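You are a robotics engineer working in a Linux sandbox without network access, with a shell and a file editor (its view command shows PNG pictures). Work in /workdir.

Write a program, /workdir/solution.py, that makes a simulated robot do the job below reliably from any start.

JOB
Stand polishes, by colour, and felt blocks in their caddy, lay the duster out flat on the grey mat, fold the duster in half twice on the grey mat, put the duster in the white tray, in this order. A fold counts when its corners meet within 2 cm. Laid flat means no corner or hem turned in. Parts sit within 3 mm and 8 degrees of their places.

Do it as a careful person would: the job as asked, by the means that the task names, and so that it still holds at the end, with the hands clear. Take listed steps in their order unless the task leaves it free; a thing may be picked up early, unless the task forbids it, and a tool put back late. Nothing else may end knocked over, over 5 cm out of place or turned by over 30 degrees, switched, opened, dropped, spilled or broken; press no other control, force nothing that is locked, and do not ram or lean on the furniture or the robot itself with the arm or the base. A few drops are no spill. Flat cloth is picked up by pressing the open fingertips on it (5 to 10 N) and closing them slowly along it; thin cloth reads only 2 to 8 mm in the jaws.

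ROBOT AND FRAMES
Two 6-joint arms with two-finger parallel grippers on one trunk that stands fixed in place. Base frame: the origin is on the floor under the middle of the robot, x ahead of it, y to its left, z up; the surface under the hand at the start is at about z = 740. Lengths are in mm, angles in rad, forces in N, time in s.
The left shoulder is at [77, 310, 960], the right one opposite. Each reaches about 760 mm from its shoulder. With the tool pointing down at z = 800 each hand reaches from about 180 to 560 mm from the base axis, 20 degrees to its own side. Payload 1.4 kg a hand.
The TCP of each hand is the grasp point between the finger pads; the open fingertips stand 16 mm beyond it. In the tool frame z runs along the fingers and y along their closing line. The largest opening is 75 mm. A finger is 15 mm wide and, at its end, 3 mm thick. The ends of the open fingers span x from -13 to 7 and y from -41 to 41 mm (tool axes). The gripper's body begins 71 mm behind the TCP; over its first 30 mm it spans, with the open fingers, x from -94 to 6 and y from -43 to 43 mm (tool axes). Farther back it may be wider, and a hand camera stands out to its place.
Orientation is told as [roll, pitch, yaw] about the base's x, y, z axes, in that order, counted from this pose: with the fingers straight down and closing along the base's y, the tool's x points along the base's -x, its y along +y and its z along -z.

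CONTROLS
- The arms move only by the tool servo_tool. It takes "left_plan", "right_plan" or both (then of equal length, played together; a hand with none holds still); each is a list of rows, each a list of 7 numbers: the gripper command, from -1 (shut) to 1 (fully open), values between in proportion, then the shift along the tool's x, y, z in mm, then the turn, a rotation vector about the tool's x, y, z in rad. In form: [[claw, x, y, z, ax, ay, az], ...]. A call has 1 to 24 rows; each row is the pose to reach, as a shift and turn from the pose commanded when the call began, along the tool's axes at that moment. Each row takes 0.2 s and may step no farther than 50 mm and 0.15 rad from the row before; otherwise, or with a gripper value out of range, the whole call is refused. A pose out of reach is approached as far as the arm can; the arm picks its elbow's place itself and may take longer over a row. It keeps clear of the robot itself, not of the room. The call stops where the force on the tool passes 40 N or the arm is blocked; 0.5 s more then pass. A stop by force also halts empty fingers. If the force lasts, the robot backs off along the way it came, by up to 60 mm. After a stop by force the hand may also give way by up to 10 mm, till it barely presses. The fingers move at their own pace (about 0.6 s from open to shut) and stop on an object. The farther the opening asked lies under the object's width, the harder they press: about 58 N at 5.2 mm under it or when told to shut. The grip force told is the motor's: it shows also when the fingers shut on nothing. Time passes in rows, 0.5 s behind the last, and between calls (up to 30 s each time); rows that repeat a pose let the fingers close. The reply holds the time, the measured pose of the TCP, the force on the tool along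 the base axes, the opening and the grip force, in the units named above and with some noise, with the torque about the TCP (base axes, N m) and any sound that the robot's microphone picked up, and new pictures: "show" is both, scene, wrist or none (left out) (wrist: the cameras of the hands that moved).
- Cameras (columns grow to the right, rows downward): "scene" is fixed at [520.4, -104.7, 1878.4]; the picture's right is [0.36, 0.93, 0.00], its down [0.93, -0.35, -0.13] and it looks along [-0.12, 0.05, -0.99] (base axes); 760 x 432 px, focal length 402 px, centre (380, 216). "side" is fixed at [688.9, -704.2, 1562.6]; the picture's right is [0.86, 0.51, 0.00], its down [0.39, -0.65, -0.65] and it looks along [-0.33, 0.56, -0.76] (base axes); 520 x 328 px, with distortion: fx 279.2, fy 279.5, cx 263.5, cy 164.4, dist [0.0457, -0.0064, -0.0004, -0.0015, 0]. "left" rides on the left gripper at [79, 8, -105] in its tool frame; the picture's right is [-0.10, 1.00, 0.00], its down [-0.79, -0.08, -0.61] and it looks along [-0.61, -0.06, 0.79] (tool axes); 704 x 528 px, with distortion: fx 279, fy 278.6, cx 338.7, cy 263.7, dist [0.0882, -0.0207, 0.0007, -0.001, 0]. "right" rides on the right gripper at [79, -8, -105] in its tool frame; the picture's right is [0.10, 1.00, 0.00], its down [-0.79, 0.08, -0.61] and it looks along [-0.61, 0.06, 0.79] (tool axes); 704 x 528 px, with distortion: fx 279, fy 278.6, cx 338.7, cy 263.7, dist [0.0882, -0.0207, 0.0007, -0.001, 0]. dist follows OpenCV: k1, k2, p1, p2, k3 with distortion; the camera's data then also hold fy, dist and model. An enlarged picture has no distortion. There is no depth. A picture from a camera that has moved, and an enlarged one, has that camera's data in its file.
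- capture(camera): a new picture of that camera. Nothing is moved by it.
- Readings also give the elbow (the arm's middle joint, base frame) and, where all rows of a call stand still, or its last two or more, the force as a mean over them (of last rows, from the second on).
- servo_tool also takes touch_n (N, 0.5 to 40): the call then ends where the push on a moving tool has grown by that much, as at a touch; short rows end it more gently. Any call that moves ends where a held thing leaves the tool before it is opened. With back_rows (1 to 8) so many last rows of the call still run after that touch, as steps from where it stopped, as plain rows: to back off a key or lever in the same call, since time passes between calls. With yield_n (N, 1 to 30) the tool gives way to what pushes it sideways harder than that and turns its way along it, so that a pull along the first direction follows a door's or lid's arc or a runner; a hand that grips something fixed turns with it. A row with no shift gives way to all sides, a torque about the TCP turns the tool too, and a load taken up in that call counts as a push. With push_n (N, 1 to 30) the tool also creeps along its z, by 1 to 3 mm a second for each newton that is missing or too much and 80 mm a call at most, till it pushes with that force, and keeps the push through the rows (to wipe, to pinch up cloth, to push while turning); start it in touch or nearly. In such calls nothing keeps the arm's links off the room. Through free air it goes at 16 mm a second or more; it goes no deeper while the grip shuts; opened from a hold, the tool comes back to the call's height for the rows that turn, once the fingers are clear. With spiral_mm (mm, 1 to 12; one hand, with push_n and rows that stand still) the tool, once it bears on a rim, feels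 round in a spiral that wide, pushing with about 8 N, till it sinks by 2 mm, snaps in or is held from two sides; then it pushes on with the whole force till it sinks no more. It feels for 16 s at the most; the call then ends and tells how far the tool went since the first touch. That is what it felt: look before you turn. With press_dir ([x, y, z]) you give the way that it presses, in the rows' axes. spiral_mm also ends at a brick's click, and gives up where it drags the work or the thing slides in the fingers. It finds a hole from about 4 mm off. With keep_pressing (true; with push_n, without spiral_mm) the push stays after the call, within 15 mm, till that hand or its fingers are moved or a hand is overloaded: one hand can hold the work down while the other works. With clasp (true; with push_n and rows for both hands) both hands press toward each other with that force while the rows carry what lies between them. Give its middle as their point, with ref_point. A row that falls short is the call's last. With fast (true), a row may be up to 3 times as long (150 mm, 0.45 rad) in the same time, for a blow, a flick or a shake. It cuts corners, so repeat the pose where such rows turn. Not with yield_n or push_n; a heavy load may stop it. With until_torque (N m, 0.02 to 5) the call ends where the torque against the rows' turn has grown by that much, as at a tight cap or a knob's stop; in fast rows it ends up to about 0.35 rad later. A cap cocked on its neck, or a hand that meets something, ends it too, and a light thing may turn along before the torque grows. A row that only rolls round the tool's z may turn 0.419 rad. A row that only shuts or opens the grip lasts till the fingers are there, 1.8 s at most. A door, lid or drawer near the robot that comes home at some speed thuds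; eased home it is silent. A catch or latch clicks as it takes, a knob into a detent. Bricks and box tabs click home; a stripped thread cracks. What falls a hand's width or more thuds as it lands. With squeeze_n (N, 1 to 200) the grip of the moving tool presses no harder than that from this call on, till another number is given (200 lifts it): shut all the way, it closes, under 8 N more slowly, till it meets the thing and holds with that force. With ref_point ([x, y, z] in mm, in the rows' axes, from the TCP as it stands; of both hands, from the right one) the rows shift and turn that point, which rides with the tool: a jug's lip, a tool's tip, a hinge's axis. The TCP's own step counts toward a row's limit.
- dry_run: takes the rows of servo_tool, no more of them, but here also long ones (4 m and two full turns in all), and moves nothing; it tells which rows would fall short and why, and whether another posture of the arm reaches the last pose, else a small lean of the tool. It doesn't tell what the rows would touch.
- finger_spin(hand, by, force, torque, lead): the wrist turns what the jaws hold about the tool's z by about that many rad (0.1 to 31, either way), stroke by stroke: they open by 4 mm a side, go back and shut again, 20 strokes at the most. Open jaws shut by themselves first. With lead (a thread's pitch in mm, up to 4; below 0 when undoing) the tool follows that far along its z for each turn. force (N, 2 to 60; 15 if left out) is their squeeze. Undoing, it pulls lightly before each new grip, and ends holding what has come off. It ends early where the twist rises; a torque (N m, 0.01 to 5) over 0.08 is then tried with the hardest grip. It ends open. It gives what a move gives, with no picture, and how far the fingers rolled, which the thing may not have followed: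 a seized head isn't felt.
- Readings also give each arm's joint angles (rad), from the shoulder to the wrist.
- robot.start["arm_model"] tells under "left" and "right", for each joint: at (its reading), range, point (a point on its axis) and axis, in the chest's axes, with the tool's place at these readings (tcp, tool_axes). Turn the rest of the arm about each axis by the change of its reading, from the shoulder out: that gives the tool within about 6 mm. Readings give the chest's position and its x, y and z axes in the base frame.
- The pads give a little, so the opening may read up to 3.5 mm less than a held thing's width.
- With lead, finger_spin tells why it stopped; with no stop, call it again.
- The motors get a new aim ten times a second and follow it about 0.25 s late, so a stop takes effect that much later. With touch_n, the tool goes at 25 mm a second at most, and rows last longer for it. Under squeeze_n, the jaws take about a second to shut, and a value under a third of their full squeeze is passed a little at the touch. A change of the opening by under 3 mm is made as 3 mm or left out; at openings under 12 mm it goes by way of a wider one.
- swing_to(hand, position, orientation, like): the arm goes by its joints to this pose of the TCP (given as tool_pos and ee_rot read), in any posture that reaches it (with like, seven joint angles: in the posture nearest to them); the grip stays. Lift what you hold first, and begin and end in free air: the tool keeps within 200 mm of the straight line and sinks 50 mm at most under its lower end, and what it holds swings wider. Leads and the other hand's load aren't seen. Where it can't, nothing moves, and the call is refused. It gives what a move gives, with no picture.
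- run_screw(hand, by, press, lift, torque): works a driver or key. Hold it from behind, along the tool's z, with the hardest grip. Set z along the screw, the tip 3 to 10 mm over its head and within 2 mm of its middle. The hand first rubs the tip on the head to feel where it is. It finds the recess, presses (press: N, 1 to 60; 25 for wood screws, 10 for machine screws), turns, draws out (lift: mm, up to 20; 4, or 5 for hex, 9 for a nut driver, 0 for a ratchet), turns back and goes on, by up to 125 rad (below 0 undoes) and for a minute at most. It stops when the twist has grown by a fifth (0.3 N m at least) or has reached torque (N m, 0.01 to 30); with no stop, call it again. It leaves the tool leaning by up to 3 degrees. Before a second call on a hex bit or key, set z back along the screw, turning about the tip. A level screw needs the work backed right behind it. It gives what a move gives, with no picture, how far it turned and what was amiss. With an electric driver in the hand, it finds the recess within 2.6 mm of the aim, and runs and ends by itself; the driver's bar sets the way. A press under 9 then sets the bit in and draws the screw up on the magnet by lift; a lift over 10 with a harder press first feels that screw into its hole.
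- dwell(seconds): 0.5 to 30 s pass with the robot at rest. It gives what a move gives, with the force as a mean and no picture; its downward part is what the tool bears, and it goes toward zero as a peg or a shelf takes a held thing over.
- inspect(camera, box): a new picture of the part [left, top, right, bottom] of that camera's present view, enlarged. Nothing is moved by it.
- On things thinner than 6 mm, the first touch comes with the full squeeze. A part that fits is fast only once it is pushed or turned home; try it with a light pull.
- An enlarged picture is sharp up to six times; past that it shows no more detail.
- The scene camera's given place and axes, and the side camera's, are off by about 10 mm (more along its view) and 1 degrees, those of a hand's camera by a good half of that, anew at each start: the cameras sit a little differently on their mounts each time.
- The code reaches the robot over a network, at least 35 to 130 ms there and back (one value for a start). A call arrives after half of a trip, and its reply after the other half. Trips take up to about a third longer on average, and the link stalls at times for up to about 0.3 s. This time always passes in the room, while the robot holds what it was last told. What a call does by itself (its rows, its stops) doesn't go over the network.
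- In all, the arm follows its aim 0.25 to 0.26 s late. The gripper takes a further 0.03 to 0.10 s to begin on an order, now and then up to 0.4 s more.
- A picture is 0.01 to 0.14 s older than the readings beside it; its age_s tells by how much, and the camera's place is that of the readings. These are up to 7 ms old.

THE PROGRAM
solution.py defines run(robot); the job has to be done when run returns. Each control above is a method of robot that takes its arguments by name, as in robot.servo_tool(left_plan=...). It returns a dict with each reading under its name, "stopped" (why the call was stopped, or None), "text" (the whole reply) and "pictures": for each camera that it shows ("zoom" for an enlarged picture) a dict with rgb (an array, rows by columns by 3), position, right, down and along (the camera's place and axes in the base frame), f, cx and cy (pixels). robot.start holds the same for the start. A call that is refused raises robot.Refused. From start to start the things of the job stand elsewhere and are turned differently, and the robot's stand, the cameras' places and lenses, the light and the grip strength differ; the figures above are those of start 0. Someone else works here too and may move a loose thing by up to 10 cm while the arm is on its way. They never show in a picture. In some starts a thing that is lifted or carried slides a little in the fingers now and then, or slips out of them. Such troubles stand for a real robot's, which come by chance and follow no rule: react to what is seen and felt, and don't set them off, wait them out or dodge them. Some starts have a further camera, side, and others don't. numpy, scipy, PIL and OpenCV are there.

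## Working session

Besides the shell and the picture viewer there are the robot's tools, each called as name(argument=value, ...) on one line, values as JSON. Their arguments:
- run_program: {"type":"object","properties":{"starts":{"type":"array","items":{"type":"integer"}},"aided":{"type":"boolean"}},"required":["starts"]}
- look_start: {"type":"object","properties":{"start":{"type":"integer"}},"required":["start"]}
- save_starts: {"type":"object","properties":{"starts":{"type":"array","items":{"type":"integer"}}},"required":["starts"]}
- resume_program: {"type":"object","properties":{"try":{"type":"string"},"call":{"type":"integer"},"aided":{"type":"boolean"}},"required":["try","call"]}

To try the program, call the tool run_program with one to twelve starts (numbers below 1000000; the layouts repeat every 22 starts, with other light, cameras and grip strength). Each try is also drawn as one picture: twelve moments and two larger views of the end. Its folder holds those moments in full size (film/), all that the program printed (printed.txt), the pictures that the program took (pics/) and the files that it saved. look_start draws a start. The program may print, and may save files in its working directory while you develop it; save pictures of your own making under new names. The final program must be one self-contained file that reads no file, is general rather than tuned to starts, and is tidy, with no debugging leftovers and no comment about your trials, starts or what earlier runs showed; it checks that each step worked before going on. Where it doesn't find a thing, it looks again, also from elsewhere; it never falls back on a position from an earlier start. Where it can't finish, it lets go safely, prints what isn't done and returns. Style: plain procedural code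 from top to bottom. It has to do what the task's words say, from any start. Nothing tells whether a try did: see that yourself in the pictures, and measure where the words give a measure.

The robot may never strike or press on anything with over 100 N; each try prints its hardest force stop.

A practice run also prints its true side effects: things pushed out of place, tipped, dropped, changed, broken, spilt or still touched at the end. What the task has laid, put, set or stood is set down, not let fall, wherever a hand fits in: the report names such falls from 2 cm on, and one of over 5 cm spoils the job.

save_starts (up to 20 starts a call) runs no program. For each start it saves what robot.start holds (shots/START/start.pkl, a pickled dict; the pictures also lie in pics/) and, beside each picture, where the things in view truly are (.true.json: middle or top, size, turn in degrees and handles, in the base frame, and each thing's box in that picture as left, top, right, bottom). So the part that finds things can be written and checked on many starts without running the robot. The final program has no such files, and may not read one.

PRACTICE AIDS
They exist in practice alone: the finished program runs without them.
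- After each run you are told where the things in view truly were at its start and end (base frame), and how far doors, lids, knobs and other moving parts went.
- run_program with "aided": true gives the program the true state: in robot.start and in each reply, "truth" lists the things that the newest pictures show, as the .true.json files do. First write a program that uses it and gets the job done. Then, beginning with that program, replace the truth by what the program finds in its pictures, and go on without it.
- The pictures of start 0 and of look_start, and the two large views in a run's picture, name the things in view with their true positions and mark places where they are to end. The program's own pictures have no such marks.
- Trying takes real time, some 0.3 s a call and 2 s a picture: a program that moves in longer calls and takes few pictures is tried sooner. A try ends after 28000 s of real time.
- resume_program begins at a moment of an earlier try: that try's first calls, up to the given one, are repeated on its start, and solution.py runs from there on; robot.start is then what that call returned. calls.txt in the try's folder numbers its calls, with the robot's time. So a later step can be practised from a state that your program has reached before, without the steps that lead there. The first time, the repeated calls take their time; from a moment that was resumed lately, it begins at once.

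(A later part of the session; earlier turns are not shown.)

View /workdir/out/sc0.png

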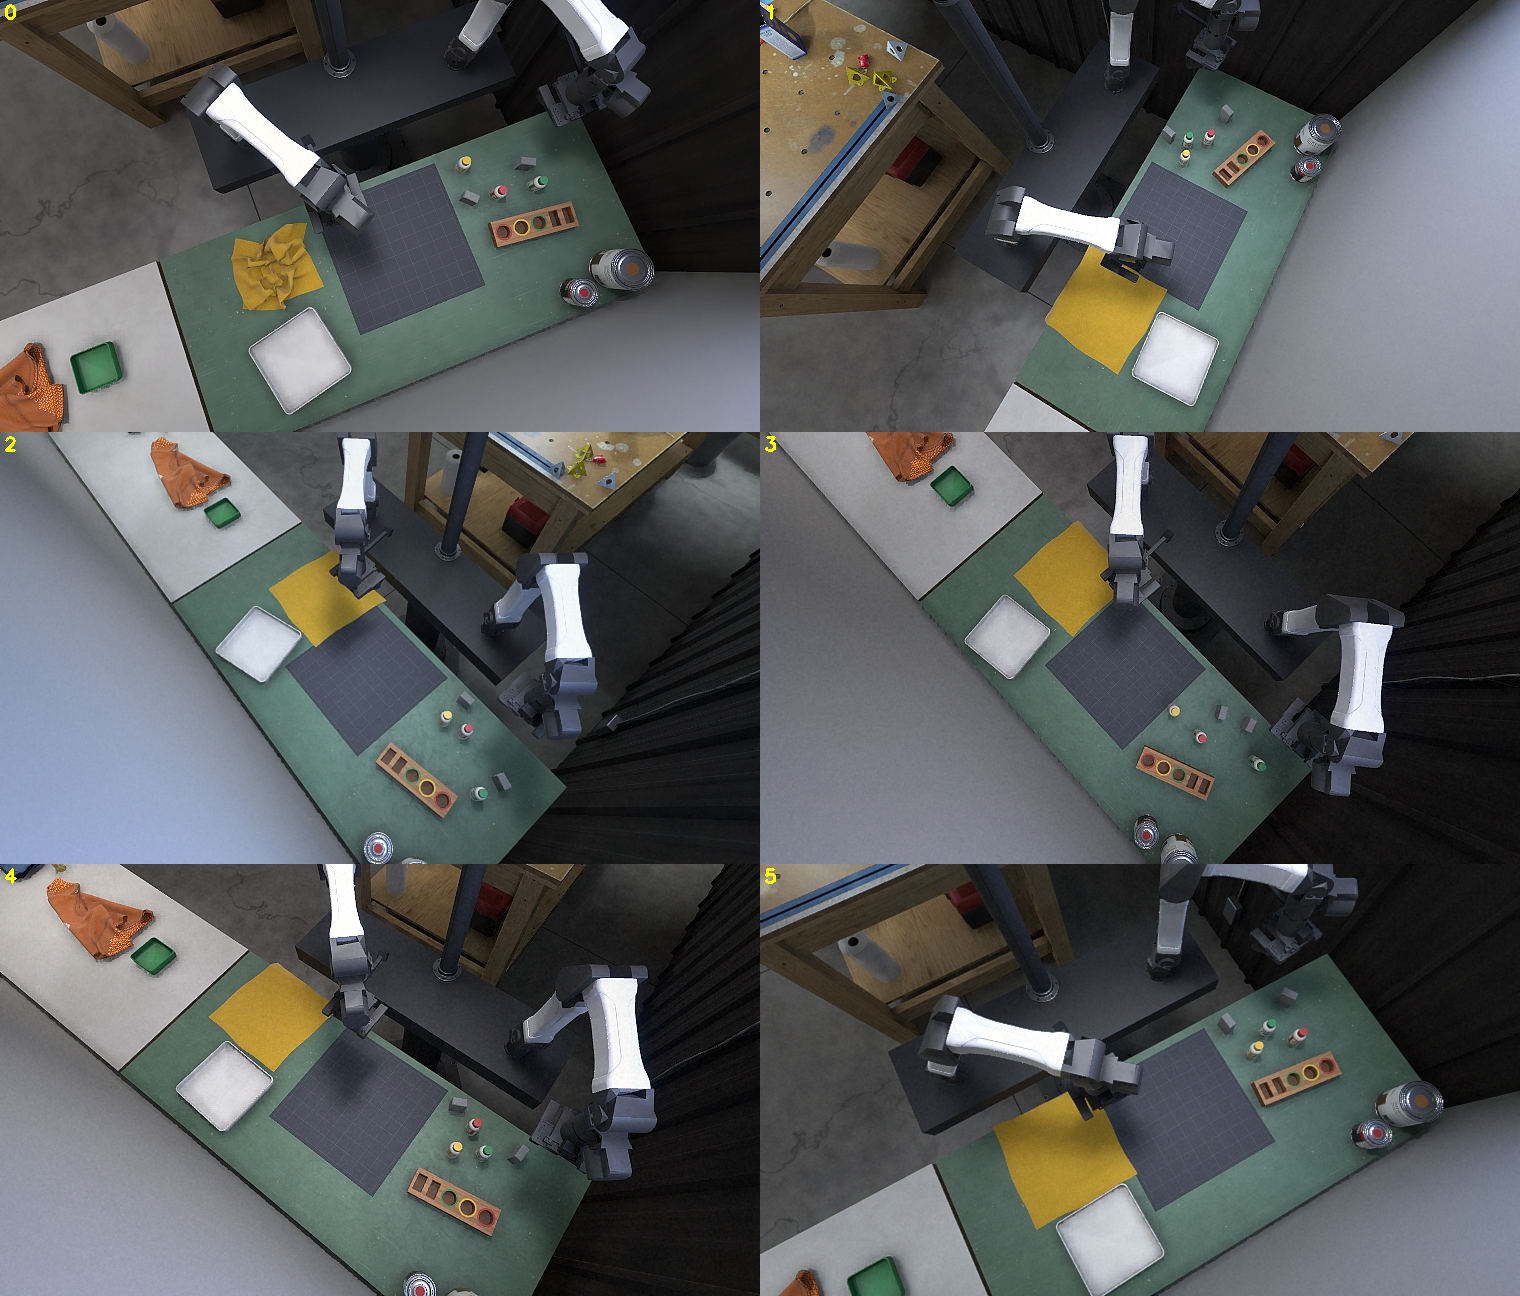

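View /workdir/out/sc1.png

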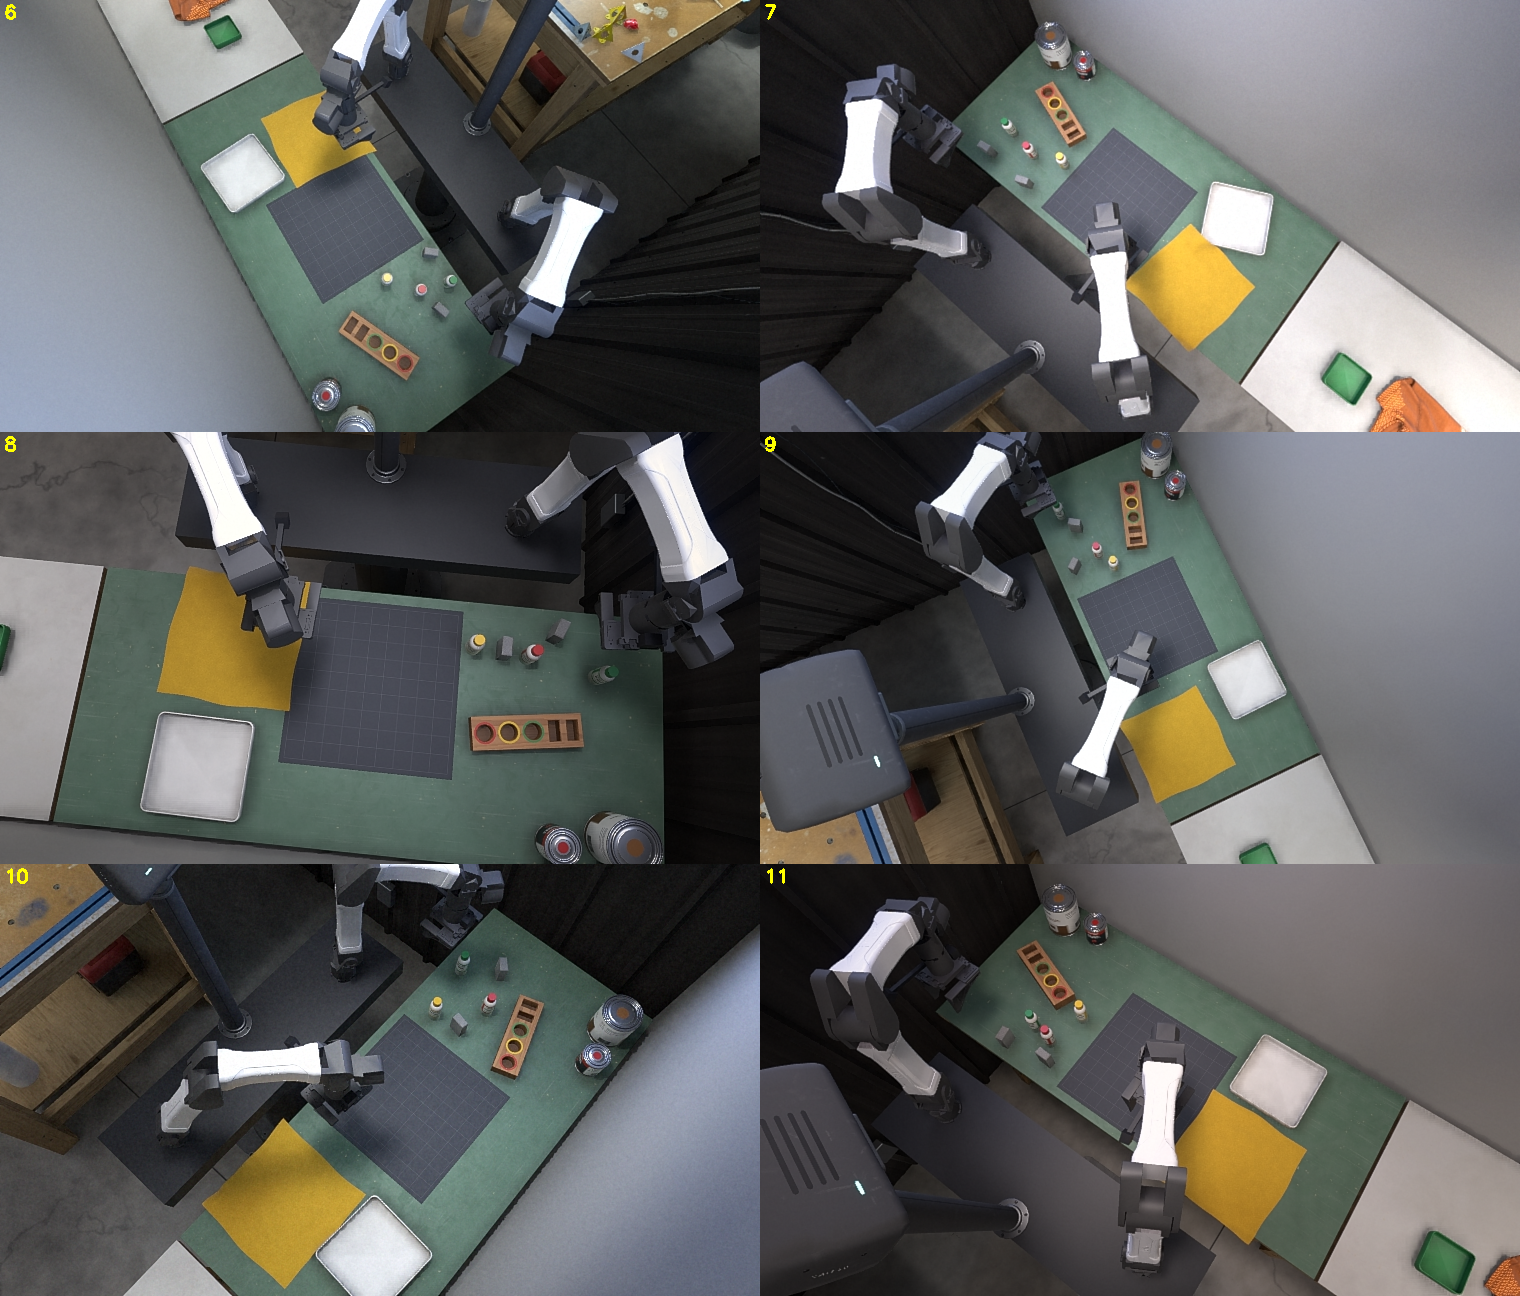

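View /workdir/out/sc2.png

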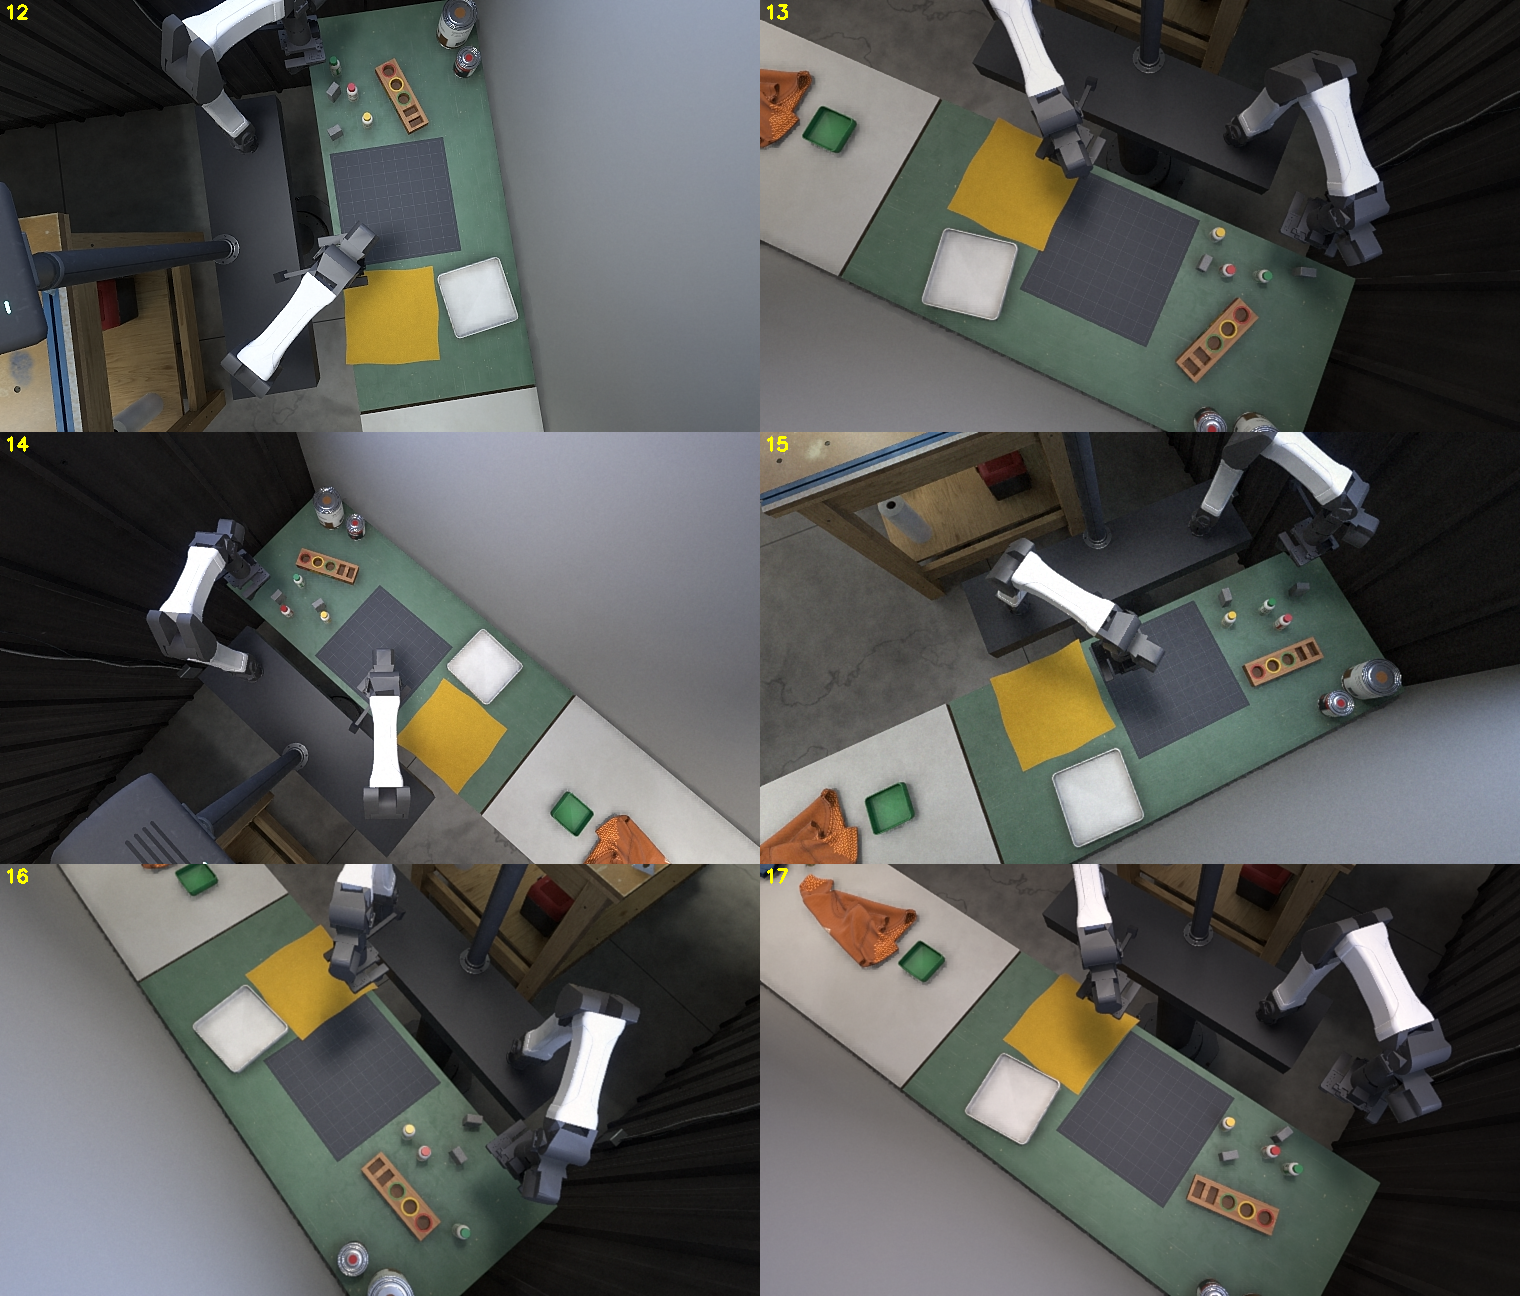

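View /workdir/out/sc3.png

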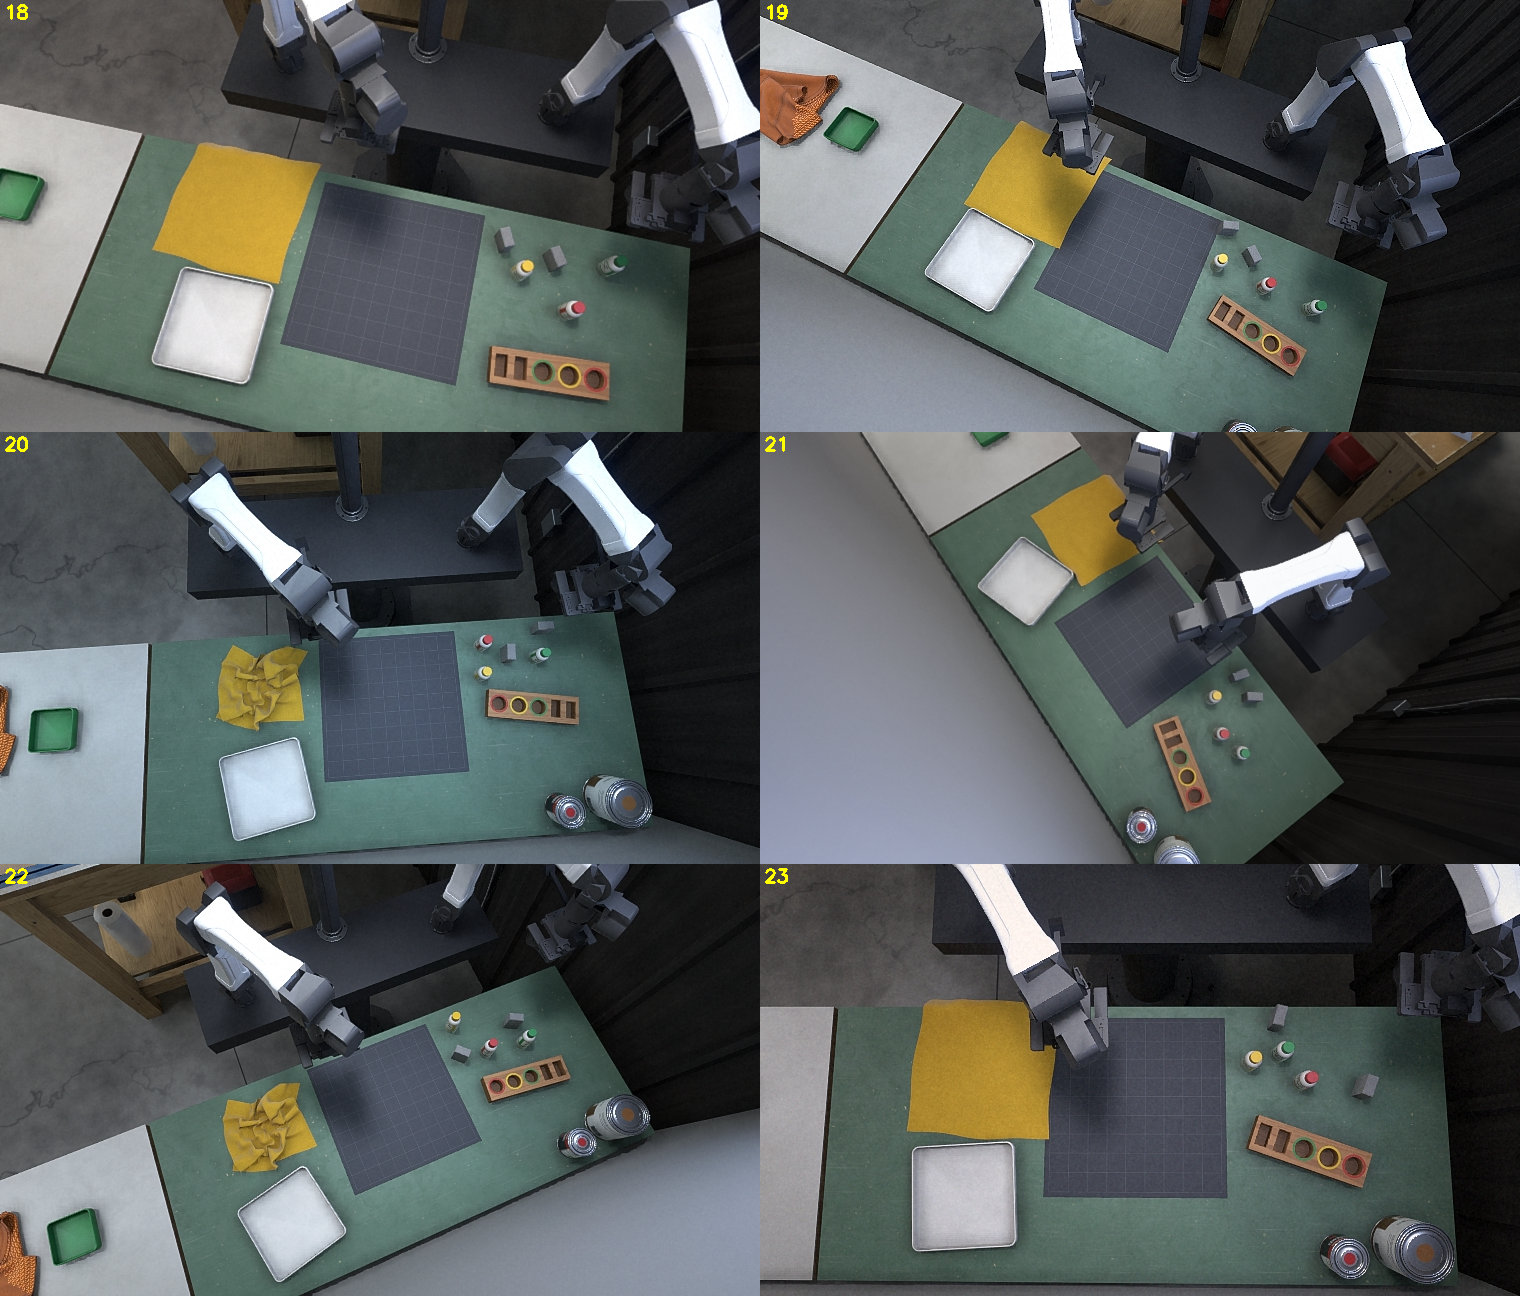

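```bash
cd /workdir; python3 -c "
import json,pickle,numpy as np
for i in range(26):
    t=json.load(open(f'shots/{i}/pics/000_scene.true.json'))['things']
    s=pickle.load(open(f'shots/{i}/start.pkl','rb'))
    print('--',i,'L',s['left_tool_pos'],'R',s['right_tool_pos'],s['chest position'],'cam',s['pictures']['scene']['position'],s['pictures']['scene']['f'],list(s['pictures']))
    print('  ',' | '.join(x['name'].split()[0][:4]+' '+' '.join('%d'%v for v in x.get('centre',x.get('top')))+' '+'x'.join('%d'%v for v in x.get('size',[]))+' %s'%x.get('yaw',x.get('lies_open')) for x in t))
"
```

```text
-- 0 L [269.4, 451.2, 964.5] R [303.9, -138.0, 966.8] [0.0, 0.1, 960.0] cam [ 520.4 -104.7 1878.4] 401.7 ['scene', 'right', 'left', 'side']
   poli 556 348 757 238x72x34 83.0 | coar 439 284 786 34x34x93 -103.0 | medi 328 224 786 34x34x93 -22.0 | fine 454 396 786 34x34x93 95.0 | felt 388 392 772 22x42x65 153.0 | felt 422 205 772 22x42x65 134.0 | dust 405 -380 750  0.52 | grey 475 -30 742 380x380 -90.0 | whit 663 -394 744 200x200 -77.0
-- 1 L [270.6, 451.8, 964.8] R [351.7, -186.4, 965.6] [-0.0, -0.0, 960.0] cam [ 466.  -261.7 1846.8] 331.5 ['scene', 'right', 'left', 'side']
   poli 568 323 757 238x72x34 -109.0 | coar 425 316 786 34x34x93 13.0 | medi 385 208 786 34x34x93 0.0 | fine 366 272 786 34x34x93 -140.0 | felt 437 439 772 22x42x65 -112.0 | felt 294 265 772 22x42x65 75.0 | dust 391 -354 740  1.0 | grey 475 -30 742 380x380 -90.0 | whit 661 -379 744 200x200 -86.0 | tray 661 -379 752 210x210x25 -86.0
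-- 2 L [204.6, 522.2, 995.1] R [272.3, -32.2, 965.3] [-0.0, -0.2, 960.0] cam [ 653.4  471.7 1872.4] 365.2 ['scene', 'right', 'left', 'side']
   poli 528 469 757 238x72x34 -79.0 | coar 329 467 786 34x34x93 -139.0 | medi 348 402 786 34x34x93 11.0 | fine 424 612 786 34x34x93 8.0 | felt 352 632 772 22x42x65 163.0 | felt 259 403 772 22x42x65 5.0 | dust 345 -204 741  1.0 | grey 425 120 742 380x380 -90.0 | whit 633 -188 744 200x200 -73.0 | tray 633 -188 752 210x210x25 -73.0
-- 3 L [238.8, 488.8, 1023.7] R [268.5, -52.9, 966.8] [0.0, -0.0, 960.1] cam [ 486.3  157.3 1883.3] 339.4 ['scene', 'right', 'left', 'side']
   poli 589 420 757 238x72x34 112.0 | coar 455 392 786 34x34x93 -70.0 | medi 458 278 787 34x34x93 126.0 | fine 385 570 786 34x34x93 -64.0 | felt 318 472 772 22x42x65 108.0 | felt 353 387 772 22x42x65 -59.0 | dust 388 -279 740  1.0 | grey 475 70 742 380x380 -90.0 | whit 687 -272 744 200x200 -82.0
-- 4 L [250.9, 480.1, 1002.1] R [265.8, -68.4, 965.5] [0.1, -0.1, 960.0] cam [ 663.9  273.3 1806.3] 374.1 ['scene', 'right', 'left', 'side']
   poli 496 389 757 238x72x34 -81.0 | coar 300 326 786 34x34x93 17.0 | medi 386 318 786 34x34x93 -26.0 | fine 346 387 786 34x34x93 40.0 | felt 290 466 772 22x42x65 -96.0 | felt 268 257 772 22x42x65 26.0 | dust 347 -395 741  1.0 | grey 425 20 742 380x380 -90.0 | whit 621 -333 744 200x200 -93.0
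-- 5 L [179.3, 519.3, 996.2] R [274.0, -3.6, 965.2] [-0.0, -0.0, 959.9] cam [ 528.9  -16.5 1868.3] 406.6 ['scene', 'right', 'left', 'side']
   poli 496 501 757 238x72x34 -97.0 | coar 398 559 786 34x34x93 70.0 | medi 373 433 786 34x34x93 101.0 | fine 336 500 786 34x34x93 -142.0 | felt 281 608 772 22x42x65 -58.0 | felt 265 412 772 22x42x65 -84.0 | dust 357 -162 741  1.0 | grey 425 170 742 380x380 -90.0 | whit 615 -155 744 200x200 -88.0 | tray 615 -155 752 210x210x25 -88.0
-- 6 L [254.8, 473.2, 964.9] R [304.5, -135.6, 965.6] [0.1, 0.1, 959.8] cam [ 541.4  319.  1854.2] 346.8 ['scene', 'right', 'left', 'side']
   poli 581 400 757 238x72x34 -66.0 | coar 392 336 786 34x34x93 -116.0 | medi 459 255 786 34x34x93 37.0 | fine 301 363 786 34x34x93 -175.0 | felt 372 416 772 22x42x65 16.0 | felt 301 259 772 22x42x65 -130.0 | dust 392 -308 740  1.0 | grey 475 20 742 380x380 -90.0 | whit 673 -306 744 200x200 -85.0
-- 7 L [215.8, 512.7, 1019.9] R [273.6, -18.9, 965.2] [-0.2, -0.0, 960.1] cam [ 286.  -117.1 1850.1] 337.1 ['scene', 'right', 'left', 'side']
   poli 581 479 757 238x72x34 -109.0 | coar 408 454 786 34x34x93 50.0 | medi 449 345 786 34x34x93 28.0 | fine 425 568 786 34x34x93 168.0 | felt 321 576 772 22x42x65 9.0 | felt 315 399 772 22x42x65 22.0 | dust 399 -238 742  1.0 | grey 475 120 742 380x380 -90.0 | whit 671 -224 744 200x200 -64.0
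-- 8 L [258.4, 471.3, 966.0] R [300.2, -145.8, 966.9] [-0.2, -0.1, 960.0] cam [ 568.1   47.2 1866.3] 505.0 ['scene', 'right', 'left', 'side']
   poli 497 359 757 238x72x34 98.0 | coar 328 359 786 34x34x93 -107.0 | medi 319 235 786 34x34x93 44.0 | fine 359 516 786 34x34x93 -120.0 | felt 269 418 772 22x42x65 -112.0 | felt 320 301 772 22x42x65 -92.0 | dust 349 -304 741  1.0 | grey 425 20 742 380x380 -90.0 | whit 638 -335 744 200x200 -91.0
-- 9 L [233.6, 500.8, 968.3] R [266.2, -64.7, 966.7] [-0.1, 0.1, 959.9] cam [ 323.9  -76.6 1893.5] 327.9 ['scene', 'right', 'left', 'side']
   poli 543 451 757 238x72x34 -108.0 | coar 373 373 786 34x34x93 -140.0 | medi 405 307 786 34x34x93 -84.0 | fine 308 565 786 34x34x93 -32.0 | felt 340 494 772 22x42x65 58.0 | felt 278 361 772 22x42x65 131.0 | dust 349 -351 741  1.0 | grey 425 70 742 380x380 -90.0 | whit 657 -248 744 200x200 -89.0
-- 10 L [187.9, 527.9, 966.8] R [271.8, 17.4, 967.2] [-0.1, 0.0, 960.1] cam [ 626.  -220.9 2195.2] 553.0 ['scene', 'right', 'left', 'side']
   poli 523 510 757 238x72x34 108.0 | coar 406 521 786 34x34x93 -124.0 | medi 302 413 786 34x34x93 31.0 | fine 270 577 786 34x34x93 -176.0 | felt 363 642 772 22x42x65 42.0 | felt 380 422 772 22x42x65 -103.0 | dust 345 -246 741  1.0 | grey 425 170 742 380x380 -90.0 | whit 604 -192 744 200x200 -94.0 | tray 604 -192 752 210x210x25 -94.0
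-- 11 L [263.5, 455.6, 965.5] R [310.0, -127.2, 966.8] [0.0, -0.2, 960.2] cam [ 122.  -256.2 1850. ] 409.4 ['scene', 'right', 'left', 'side']
   poli 552 415 757 238x72x34 69.0 | coar 384 261 786 34x34x93 53.0 | medi 501 232 786 34x34x93 94.0 | fine 396 328 786 34x34x93 -80.0 | felt 312 366 772 22x42x65 100.0 | felt 329 229 772 22x42x65 177.0 | dust 390 -365 740  1.0 | grey 475 -30 742 380x380 -90.0 | whit 663 -352 744 200x200 -90.0
-- 12 L [235.8, 490.5, 965.6] R [266.1, -63.3, 1010.8] [0.2, 0.1, 960.0] cam [ 401.6   -9.3 1867.4] 345.7 ['scene', 'right', 'left', 'side']
   poli 548 407 757 238x72x34 -71.0 | coar 391 434 786 34x34x93 -1.0 | medi 425 336 786 34x34x93 -2.0 | fine 349 525 786 34x34x93 107.0 | felt 331 448 772 22x42x65 -45.0 | felt 317 318 772 22x42x65 -69.0 | dust 405 -294 741  1.0 | grey 475 70 742 380x380 -90.0 | whit 688 -273 744 200x200 -81.0
-- 13 L [210.9, 516.7, 966.0] R [270.6, -33.5, 966.7] [-0.1, 0.1, 960.0] cam [ 541.5  224.7 1897.2] 411.2 ['scene', 'right', 'left', 'side']
   poli 567 471 757 238x72x34 -22.0 | coar 391 424 786 34x34x93 -89.0 | medi 312 363 786 34x34x93 55.0 | fine 367 517 786 34x34x93 176.0 | felt 309 620 772 22x42x65 -163.0 | felt 398 362 772 22x42x65 -94.0 | dust 399 -208 741  1.0 | grey 475 120 742 380x380 -90.0 | whit 679 -205 744 200x200 -79.0
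-- 14 L [249.8, 480.0, 965.0] R [265.3, -65.8, 966.5] [-0.0, 0.0, 960.0] cam [ 309.   -68.5 1893.9] 301.0 ['scene', 'right', 'left', 'side']
   poli 530 410 757 238x72x34 -67.0 | coar 292 392 786 34x34x93 133.0 | medi 372 267 786 34x34x93 -91.0 | fine 409 440 786 34x34x93 66.0 | felt 311 461 772 22x42x65 -90.0 | felt 391 322 772 22x42x65 77.0 | dust 358 -376 741  1.0 | grey 425 20 742 380x380 -90.0 | whit 633 -304 744 200x200 -93.0
-- 15 L [250.5, 473.9, 965.4] R [319.6, -94.0, 967.2] [0.1, -0.0, 960.1] cam [ 554.5 -138.6 1879.3] 368.8 ['scene', 'right', 'left', 'side']
   poli 541 361 757 238x72x34 87.0 | coar 432 414 786 34x34x93 -63.0 | medi 353 265 786 34x34x93 44.0 | fine 367 396 786 34x34x93 45.0 | felt 357 524 772 22x42x65 155.0 | felt 280 295 772 22x42x65 79.0 | dust 352 -344 741  1.0 | grey 425 20 742 380x380 -90.0 | whit 654 -319 744 200x200 -93.0
-- 16 L [254.2, 474.6, 965.1] R [257.9, -87.6, 1003.0] [0.1, -0.2, 960.1] cam [ 586.7  346.4 1849.1] 392.0 ['scene', 'right', 'left', 'side']
   poli 532 384 757 238x72x34 -87.0 | coar 416 338 786 34x34x93 100.0 | medi 412 267 786 34x34x93 71.0 | fine 465 550 786 34x34x93 46.0 | felt 344 400 772 22x42x65 -5.0 | felt 249 352 772 22x42x65 44.0 | dust 346 -309 741  1.0 | grey 425 20 742 380x380 -90.0 | whit 610 -291 744 200x200 -83.0
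-- 17 L [195.8, 516.3, 1032.9] R [270.9, -43.8, 965.4] [-0.1, -0.0, 959.9] cam [ 618.8  269.1 1856.6] 379.6 ['scene', 'right', 'left', 'side']
   poli 547 505 757 238x72x34 -78.0 | coar 371 515 786 34x34x93 88.0 | medi 374 378 786 34x34x93 -178.0 | fine 378 587 786 34x34x93 -29.0 | felt 310 519 772 22x42x65 -108.0 | felt 445 428 772 22x42x65 -136.0 | dust 393 -177 740  1.0 | grey 475 170 742 380x380 -90.0 | whit 660 -178 744 200x200 -83.0
-- 18 L [256.2, 473.5, 965.7] R [262.1, -77.3, 1021.6] [-0.0, -0.0, 960.1] cam [ 682.2   72.1 1860.3] 500.1 ['scene', 'right', 'left', 'side']
   poli 598 387 757 238x72x34 -85.0 | coar 466 411 786 34x34x93 -77.0 | medi 405 300 786 34x34x93 83.0 | fine 352 486 786 34x34x93 -5.0 | felt 362 367 772 22x42x65 119.0 | felt 344 255 772 22x42x65 -66.0 | dust 389 -354 740  1.0 | grey 475 20 742 380x380 -90.0 | whit 656 -315 744 200x200 -89.0
-- 19 L [238.4, 487.5, 1008.0] R [319.1, -102.8, 966.9] [-0.0, 0.1, 959.9] cam [ 716.3  187.6 1827.7] 421.0 ['scene', 'right', 'left', 'side']
   poli 536 440 757 238x72x34 -100.0 | coar 416 419 786 34x34x93 -70.0 | medi 410 290 786 34x34x93 -78.0 | fine 418 546 786 34x34x93 -127.0 | felt 356 362 772 22x42x65 137.0 | felt 311 279 774 22x42x65 -159.0 | dust 394 -258 741  1.0 | grey 475 70 742 380x380 -90.0 | whit 653 -279 744 200x200 -94.0 | tray 653 -279 752 210x210x25 -94.0
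-- 20 L [234.3, 495.8, 966.5] R [262.2, -74.3, 998.3] [-0.1, -0.2, 960.2] cam [ 548.1   25.6 1865.7] 413.1 ['scene', 'right', 'left', 'side']
   poli 510 441 757 238x72x34 81.0 | coar 333 326 786 34x34x93 -57.0 | medi 416 314 786 34x34x93 -75.0 | fine 377 472 786 34x34x93 -98.0 | felt 301 494 772 22x42x65 177.0 | felt 365 392 772 22x42x65 -94.0 | dust 405 -280 750  0.52 | grey 475 70 742 380x380 -90.0 | whit 665 -265 744 200x200 -79.0
-- 21 L [342.4, 197.2, 966.1] R [315.4, -108.3, 965.9] [-0.0, 0.1, 960.0] cam [ 644.   282.7 1845.3] 381.7 ['scene', 'right', 'left', 'side']
   poli 594 418 757 238x72x34 -104.0 | coar 464 419 786 34x34x93 169.0 | medi 420 329 786 34x34x93 76.0 | fine 451 487 786 34x34x93 2.0 | felt 331 392 772 22x42x65 52.0 | felt 325 323 772 22x42x65 74.0 | dust 389 -311 741  1.0 | grey 475 70 742 380x380 -90.0 | whit 662 -274 744 200x200 -72.0 | tray 662 -274 752 210x210x25 -72.0
-- 22 L [271.5, 453.2, 1003.3] R [302.8, -140.6, 1004.0] [-0.0, 0.0, 959.9] cam [ 669.4 -152.8 1851.8] 398.0 ['scene', 'right', 'left', 'side']
   poli 556 348 757 238x72x34 83.0 | coar 439 284 786 34x34x93 -103.0 | medi 328 224 786 34x34x93 -22.0 | fine 454 396 786 34x34x93 95.0 | felt 388 392 772 22x42x65 153.0 | felt 422 205 772 22x42x65 134.0 | dust 405 -380 750  0.52 | grey 475 -30 742 380x380 -90.0 | whit 663 -394 744 200x200 -77.0
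-- 23 L [271.4, 452.8, 996.8] R [310.3, -126.0, 966.0] [-0.1, 0.1, 960.1] cam [ 572.4   -2.3 1870.2] 538.6 ['scene', 'right', 'left', 'side']
   poli 568 323 757 238x72x34 -109.0 | coar 425 316 786 34x34x93 13.0 | medi 385 208 786 34x34x93 0.0 | fine 366 272 786 34x34x93 -140.0 | felt 437 439 772 22x42x65 -112.0 | felt 294 265 772 22x42x65 75.0 | dust 391 -354 740  1.0 | grey 475 -30 742 380x380 -90.0 | whit 661 -379 744 200x200 -86.0
-- 24 L [203.5, 520.8, 965.5] R [271.8, -18.6, 988.0] [-0.0, -0.0, 960.0] cam [ 597.1   -3.4 1923. ] 409.3 ['scene', 'right', 'left', 'side']
   poli 528 469 757 238x72x34 -79.0 | coar 329 467 786 34x34x93 -139.0 | medi 348 402 786 34x34x93 11.0 | fine 424 612 786 34x34x93 8.0 | felt 352 632 772 22x42x65 163.0 | felt 259 403 772 22x42x65 5.0 | dust 345 -204 741  1.0 | grey 425 120 742 380x380 -90.0 | whit 633 -188 744 200x200 -73.0
-- 25 L [238.0, 487.1, 1016.7] R [312.6, -120.3, 966.8] [-0.1, 0.1, 959.9] cam [ 559.2   46.1 1877.7] 442.4 ['scene', 'right', 'left', 'side']
   poli 589 420 757 238x72x34 112.0 | coar 455 392 786 34x34x93 -70.0 | medi 458 278 787 34x34x93 126.0 | fine 385 570 786 34x34x93 -64.0 | felt 318 472 772 22x42x65 108.0 | felt 353 387 772 22x42x65 -59.0 | dust 388 -279 740  1.0 | grey 475 70 742 380x380 -90.0 | whit 687 -272 744 200x200 -82.0
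```

```bash
cd /workdir; cat > solution.py <<'E'
import numpy as np, pickle, os, time, sys
def proj(c,p):
    d=np.array(p,float)-c['position']; z=d@c['along']
    return np.array([c['cx']+c['f']*(d@c['right'])/z,c['cy']+c['f']*(d@c['down'])/z])
def run(robot):
    print(os.getcwd(), os.listdir('.'), os.path.exists('/workdir/dev'), __file__)
    s=robot.start
    print(s.keys()); print(s['truth'])
    T={t['name']:t for t in s['truth']['things']} if isinstance(s['truth'],dict) and 'things' in s['truth'] else {t['name']:t for t in s['truth']}
    c=s['pictures']['scene']
    log=[]
    for name,w in [('polish caddy',64),('coarse polish',64),('duster',90)]:
        u=proj(c,T[name]['centre'])
        t=time.time()
        r=robot.inspect(camera='scene',box=[int(u[0]-w),int(u[1]-w*.75),int(u[0]+w),int(u[1]+w*.75)])
        print(time.time()-t,r['text'],{k:(v if k!='rgb' else v.shape) for k,v in r['pictures']['zoom'].items()})
        log.append(r)
    r=robot.dry_run(left_plan=[[1,-400,0,100,0,0,0]]); print(r['text'], r.keys())
    t=time.time()
    r=robot.servo_tool(left_plan=[[1,-40*i,-25*i,0,0,0,0] for i in range(1,5)],show='wrist'); print(time.time()-t,r['text']); log.append(r)
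    r=robot.dwell(seconds=1); print(r['text'])
    r=robot.inspect(camera='left',box=[200,150,480,360]); log.append(r)
    print({k:(v if k!='rgb' else v.shape) for k,v in r['pictures']['zoom'].items()})
    t=time.time()
    r=robot.servo_tool(left_plan=[[-1,0,0,0,0,0,0] for i in range(1,5)],show='wrist'); print(time.time()-t,r['text']); log.append(r)
    pickle.dump(log,open('log.pkl','wb'))
E
```

```text
(no output)
```

run_program(starts=[3], aided=true)

```text
start 3: the program ran to its end; ended at 5 s after 8 calls; force stops 0; side effects: none; picture: runs/003_start3/film.png
truly, at the start (base frame, mm): polish caddy middle [589.0, 420.0, 757.0], turned 112.0 degrees; coarse polish middle [455.0, 392.0, 786.0], turned -70.0 degrees; medium polish middle [458.0, 278.0, 787.0], turned 126.0 degrees; fine polish middle [385.0, 570.0, 786.0], turned -64.0 degrees; felt block middle [318.0, 472.0, 772.0], turned 108.0 degrees; felt block middle [353.0, 387.0, 772.0], turned -59.0 degrees; duster middle [388.0, -279.0, 740.0], its own corners [[237.0, -125.0, 720.0], [238.0, -426.0, 728.0], [538.0, -427.0, 741.0], [533.0, -125.0, 742.0]], 100% lying open; grey mat top [475.0, 70.0, 742.0], turned -90.0 degrees; white tray top [687.0, -272.0, 744.0], turned -82.0 degrees
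truly, at the end (base frame, mm): polish caddy middle [589.0, 420.0, 757.0], turned 112.0 degrees; coarse polish middle [455.0, 392.0, 786.0], turned -70.0 degrees; medium polish middle [458.0, 278.0, 787.0], turned 126.0 degrees; fine polish middle [385.0, 570.0, 786.0], turned -64.0 degrees; felt block middle [318.0, 472.0, 772.0], turned 108.0 degrees; felt block middle [353.0, 387.0, 772.0], turned -59.0 degrees; duster middle [388.0, -279.0, 740.0], its own corners [[237.0, -125.0, 720.0], [238.0, -426.0, 728.0], [538.0, -427.0, 741.0], [533.0, -125.0, 742.0]], 100% lying open; grey mat top [475.0, 70.0, 742.0], turned -90.0 degrees; white tray top [687.0, -272.0, 744.0], turned -82.0 degrees
, 1210.1]
left hand out of reach, approached as far as the arm can: row 3 (row 3: joint 4 at its end (1 is at the shoulder); short by 11.0 mm and 0.0 rad)
right_tool_pos: [268.9, -53.2, 966.8]
right_ee_rot: [0.0, -0.005, 0.002]
right_force: [1.0, -0.1, -0.1]
right_wrist_torque: [0.0, -0.01, -0.02]
right_gripper_width: 75.0
right_grip_force: 0.1
right_joint angles: [0.775, 0.309, 0.0, 1.518, 1.309, 1.574, 0.773]
right_elbow: [132.0, -229.8, 1211.8]
left joints allow a turn about the tool's z of: [1.745, -2.443]
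chest position: [0.0, -0.0, 960.1]
chest axes: [[1.0, -0.0001, 0.0], [0.0001, 1.0, 0.0], [0.0, 0.0, 1.0]]
time_s: 3.2
left_tool_pos: [350.6, 417.8, 1021.3]
left_ee_rot: [0.017, -0.007, -0.002]
left_force: [-1.8, -0.2, -2.0]
left_mean force: [-1.74, -0.53, -1.16]
left_wrist_torque: [0.03, -0.04, 0.0]
left_gripper_width: 75.0
left_grip_force: 0.0
left_joint angles: [-0.332, 0.328, 0.0, 1.276, 1.525, 1.585, -0.333]
left_elbow: [159.0, 333.8, 1210.0]
right_tool_pos: [268.6, -52.9, 966.8]
right_ee_rot: [0.0, -0.005, 0.003]
right_force: [-0.3, 0.0, 0.8]
right_mean force: [0.12, -0.13, 0.17]
right_wrist_torque: [-0.01, 0.0, -0.04]
right_gripper_width: 75.0
right_grip_force: 0.1
right_joint angles: [0.777, 0.309, 0.0, 1.518, 1.309, 1.574, 0.773]
right_elbow: [130.9, -230.0, 1212.0]
chest position: [0.0, -0.0, 960.1]
chest axes: [[1.0, 0.0, 0.0], [0.0, 1.0, 0.0], [0.0, 0.0, 1.0]]
{'position': array([ 271.2,  423.4, 1125.6]), 'right': array([0.0988, 0.995 , 0.0187]), 'down': array([ 0.782 , -0.0892,  0.6168]), 'along': array([ 0.6153, -0.0463, -0.7869]), 'f': 704.6, 'cx': 348.3, 'cy': 283.8, 'age_s': 0.118, 'rgb': (525, 704, 3)}
1.502152442932129 time_s: 5.1
left_tool_pos: [350.4, 418.2, 1021.3]
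left_ee_rot: [0.021, -0.005, 0.0]
left_force: [0.4, 0.1, 0.0]
left_mean force: [0.75, 0.3, 0.29]
left_wrist_torque: [0.02, -0.02, 0.0]
left_gripper_width: 0.0
left_grip_force: 39.1
left_joint angles: [-0.332, 0.328, 0.0, 1.276, 1.525, 1.588, -0.332]
left_elbow: [159.0, 333.8, 1210.0]
right_tool_pos: [268.5, -52.9, 966.8]
right_ee_rot: [0.0, -0.005, 0.003]
right_force: [-0.8, 1.1, 0.5]
right_mean force: [0.14, 0.09, -0.11]
right_wrist_torque: [0.0, 0.0, 0.01]
right_gripper_width: 75.0
right_grip_force: 0.0
right_joint angles: [0.777, 0.309, 0.0, 1.518, 1.309, 1.574, 0.773]
right_elbow: [130.9, -230.0, 1212.0]
left joints allow a turn about the tool's z of: [1.745, -2.443]
chest position: [0.0, -0.0, 960.1]
chest axes: [[1.0, 0.0, 0.0], [0.0, 1.0, 0.0], [0.0, 0.0, 1.0]]
```

```bash
cd /workdir; ls -R runs/003_start3; cat runs/003_start3/calls.txt; cut -c1-600 runs/003_start3/printed.txt | head -50
```

```text
runs/003_start3:
calls.txt
film
film.png
log.pkl
pics
printed.txt
solution.py

runs/003_start3/film:
00_0s.png
01_0s.png
02_0s.png
03_5s.png
04_5s.png
05_5s.png
06_5s.png
07_5s.png
08_5s.png
09_5s.png
10_5s.png
11_5s.png

runs/003_start3/pics:
000_left.json
000_left.png
000_right.json
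000_right.png
000_scene.json
000_scene.png
000_side.json
000_side.png
001_zoom.json
001_zoom.png
002_zoom.json
002_zoom.png
003_zoom.json
003_zoom.png
005_left.json
005_left.png
007_zoom.json
007_zoom.png
008_left.json
008_left.png
1 0.1 s inspect
2 0.3 s inspect
3 0.4 s inspect
4 0.5 s dry_run
5 1.6 s servo_tool
6 3.2 s dwell
7 3.3 s inspect
8 5.1 s servo_tool
/workdir/runs/003_start3 ['.link', 'solution.py', 'printed.txt', 'pics'] True solution.py
dict_keys(['stopped', 'text', 'time_s', 'left_tool_pos', 'left_ee_rot', 'left_force', 'left_wrist_torque', 'left_gripper_width', 'left_grip_force', 'left_joint angles', 'left_elbow', 'right_tool_pos', 'right_ee_rot', 'right_force', 'right_wrist_torque', 'right_gripper_width', 'right_grip_force', 'right_joint angles', 'right_elbow', 'chest position', 'chest axes', 'truth', 'pictures', 'arm_model'])
[{'name': 'polish caddy', 'centre': [589.0, 420.0, 757.0], 'size': [238.0, 72.0, 34.0], 'yaw': 112.0, 'tilt': 0, 'foot_top_z': [740.0, 774.0]}, {'name': 'coarse polish', 'centre': [455.0, 392.0, 786.0], 'size': [34.0, 34.0, 93.0], 'yaw': -70.0, 'tilt': 0, 'foot_top_z': [740.0, 833.0]}, {'name': 'medium polish', 'centre': [458.0, 278.0, 787.0], 'size': [34.0, 34.0, 93.0], 'yaw': 126.0, 'tilt': 4, 'foot_top_z': [739.0, 835.0]}, {'name': 'fine polish', 'centre': [385.0, 570.0, 786.0], 'size': [34.0, 34.0, 93.0], 'yaw': -64.0, 'tilt': 0, 'foot_top_z': [740.0, 833.0]}, {'name': 'felt block', 'centr
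0.6117339134216309 4.50 times; it has an f, cx and cy of its own {'position': array([ 486.3,  157.3, 1883.3]), 'right': array([-0.7256,  0.6881,  0.    ]), 'down': array([ 0.6826,  0.7198, -0.1264]), 'along': array([-0.087 , -0.0918, -0.992 ]), 'f': 1527.4, 'cx': 231.5, 'cy': -346.5, 'age_s': 0.106, 'rgb': (432, 760, 3)}
0.5390348434448242 4.50 times; it has an f, cx and cy of its own {'position': array([ 486.3,  157.3, 1883.3]), 'right': array([-0.7256,  0.6881,  0.    ]), 'down': array([ 0.6826,  0.7198, -0.1264]), 'along': array([-0.087 , -0.0918, -0.992 ]), 'f': 1527.4, 'cx': 119.0, 'cy': -189.0, 'age_s': 0.105, 'rgb': (432, 760, 3)}
0.4432682991027832 3.20 times; it has an f, cx and cy of its own {'position': array([ 486.3,  157.3, 1883.3]), 'right': array([-0.7256,  0.6881,  0.    ]), 'down': array([ 0.6826,  0.7198, -0.1264]), 'along': array([-0.087 , -0.0918, -0.992 ]), 'f': 1086.1, 'cx': 591.2, 'cy': 435.2, 'age_s': 0.119, 'rgb': (432, 760, 3)}
left hand would fall short: row 1 (row 1: joint 4 at its end (1 is at the shoulder); short by 241.0 mm and 0.0 rad; no clear posture reaches the last pose from here) dict_keys(['stopped', 'text', 'left hand would fall short', 'truth', 'pictures'])
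1.1603915691375732 time_s: 1.6
left_tool_pos: [350.1, 417.7, 1021.2]
left_ee_rot: [0.017, -0.003, 0.0]
left_force: [-6.7, -1.9, -5.0]
left_wrist_torque: [0.01, -0.12, -0.06]
left_gripper_width: 75.0
left_grip_force: 0.1
left_joint angles: [-0.332, 0.328, 0.0, 1.276, 1.527, 1.587, -0.332]
left_elbow: [160.0, 334.1, 1210.1]
left hand out of reach, approached as far as the arm can: row 3 (row 3: joint 4 at its end (1 is at the shoulder); short by 11.0 mm and 0.0 rad)
right_tool_pos: [268.9, -53.2, 966.8]
right_ee_rot: [0.0, -0.005, 0.002]
right_force: [1.0, -0.1, -0.1]
right_wrist_torque: [0.0, -0.01, -0.02]
right_gripper_width: 75.0
right_grip_force: 0.1
right_joint angles: [0.775, 0.309, 0.0, 1.518, 1.309, 1.574, 0.773]
right_elbow: [132.0, -229.8, 1211.8]
left joints allow a turn about the tool's z of: [1.745, -2.443]
chest position: [0.0, -0.0, 960.1]
chest axes: [[1.0, -0.0001, 0.0], [0.0001, 1.0, 0.0], [0.0, 0.0, 1.0]]
time_s: 3.2
left_tool_pos: [350.6, 417.8, 1021.3]
left_ee_rot: [0.017, -0.007, -0.002]
left_force: [-1.8, -0.2, -2.0]
left_mean force: [-1.74, -0.53, -1.16]
left_wrist_torque: [0.03, -0.04, 0.0]
left_gripper_width: 75.0
left_grip_force: 0.0
left_joint angles: [-0.332, 0.328, 0.0, 1.276, 1.525, 1.585, -0.333]
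left_elbow: [159.0, 333.8, 1210.0]
right_tool_pos: [268.6, -52.9, 966.8]
right_ee_rot: [0.0, -0.005, 0.003]
right_force: [-0.3, 0.0, 0.8]
right_mean force: [0.12, -0.13, 0.17]
right_wrist_torque: [-0.01, 0.0, -0.04]
right_gripper_width: 75.0
right_grip_force: 0.1
right_joint angles: [0.777, 0.309, 0.0, 1.518, 1.309, 1.574, 0.773]
right_elbow: [130.9, -230.0, 1212.0]
chest position: [0.0, -0.0, 960.1]
chest axes: [[1.0, 0.0, 0.0], [0.0, 1.0, 0.0], [0.0, 0.0, 1.0]]
{'position': array([ 271.2,  423.4, 1125.6]), 'right': array([0.0988, 0.995 , 0.0187]), 'down': array([ 0.782 , -0.0892,  0.6168]), 'along': array([ 0.6153, -0.0463, -0.7869]), 'f': 704.6, 'cx': 348.3, 'cy': 283.8, 'age_s': 0.118, 'rgb': (525, 704, 3)}
```

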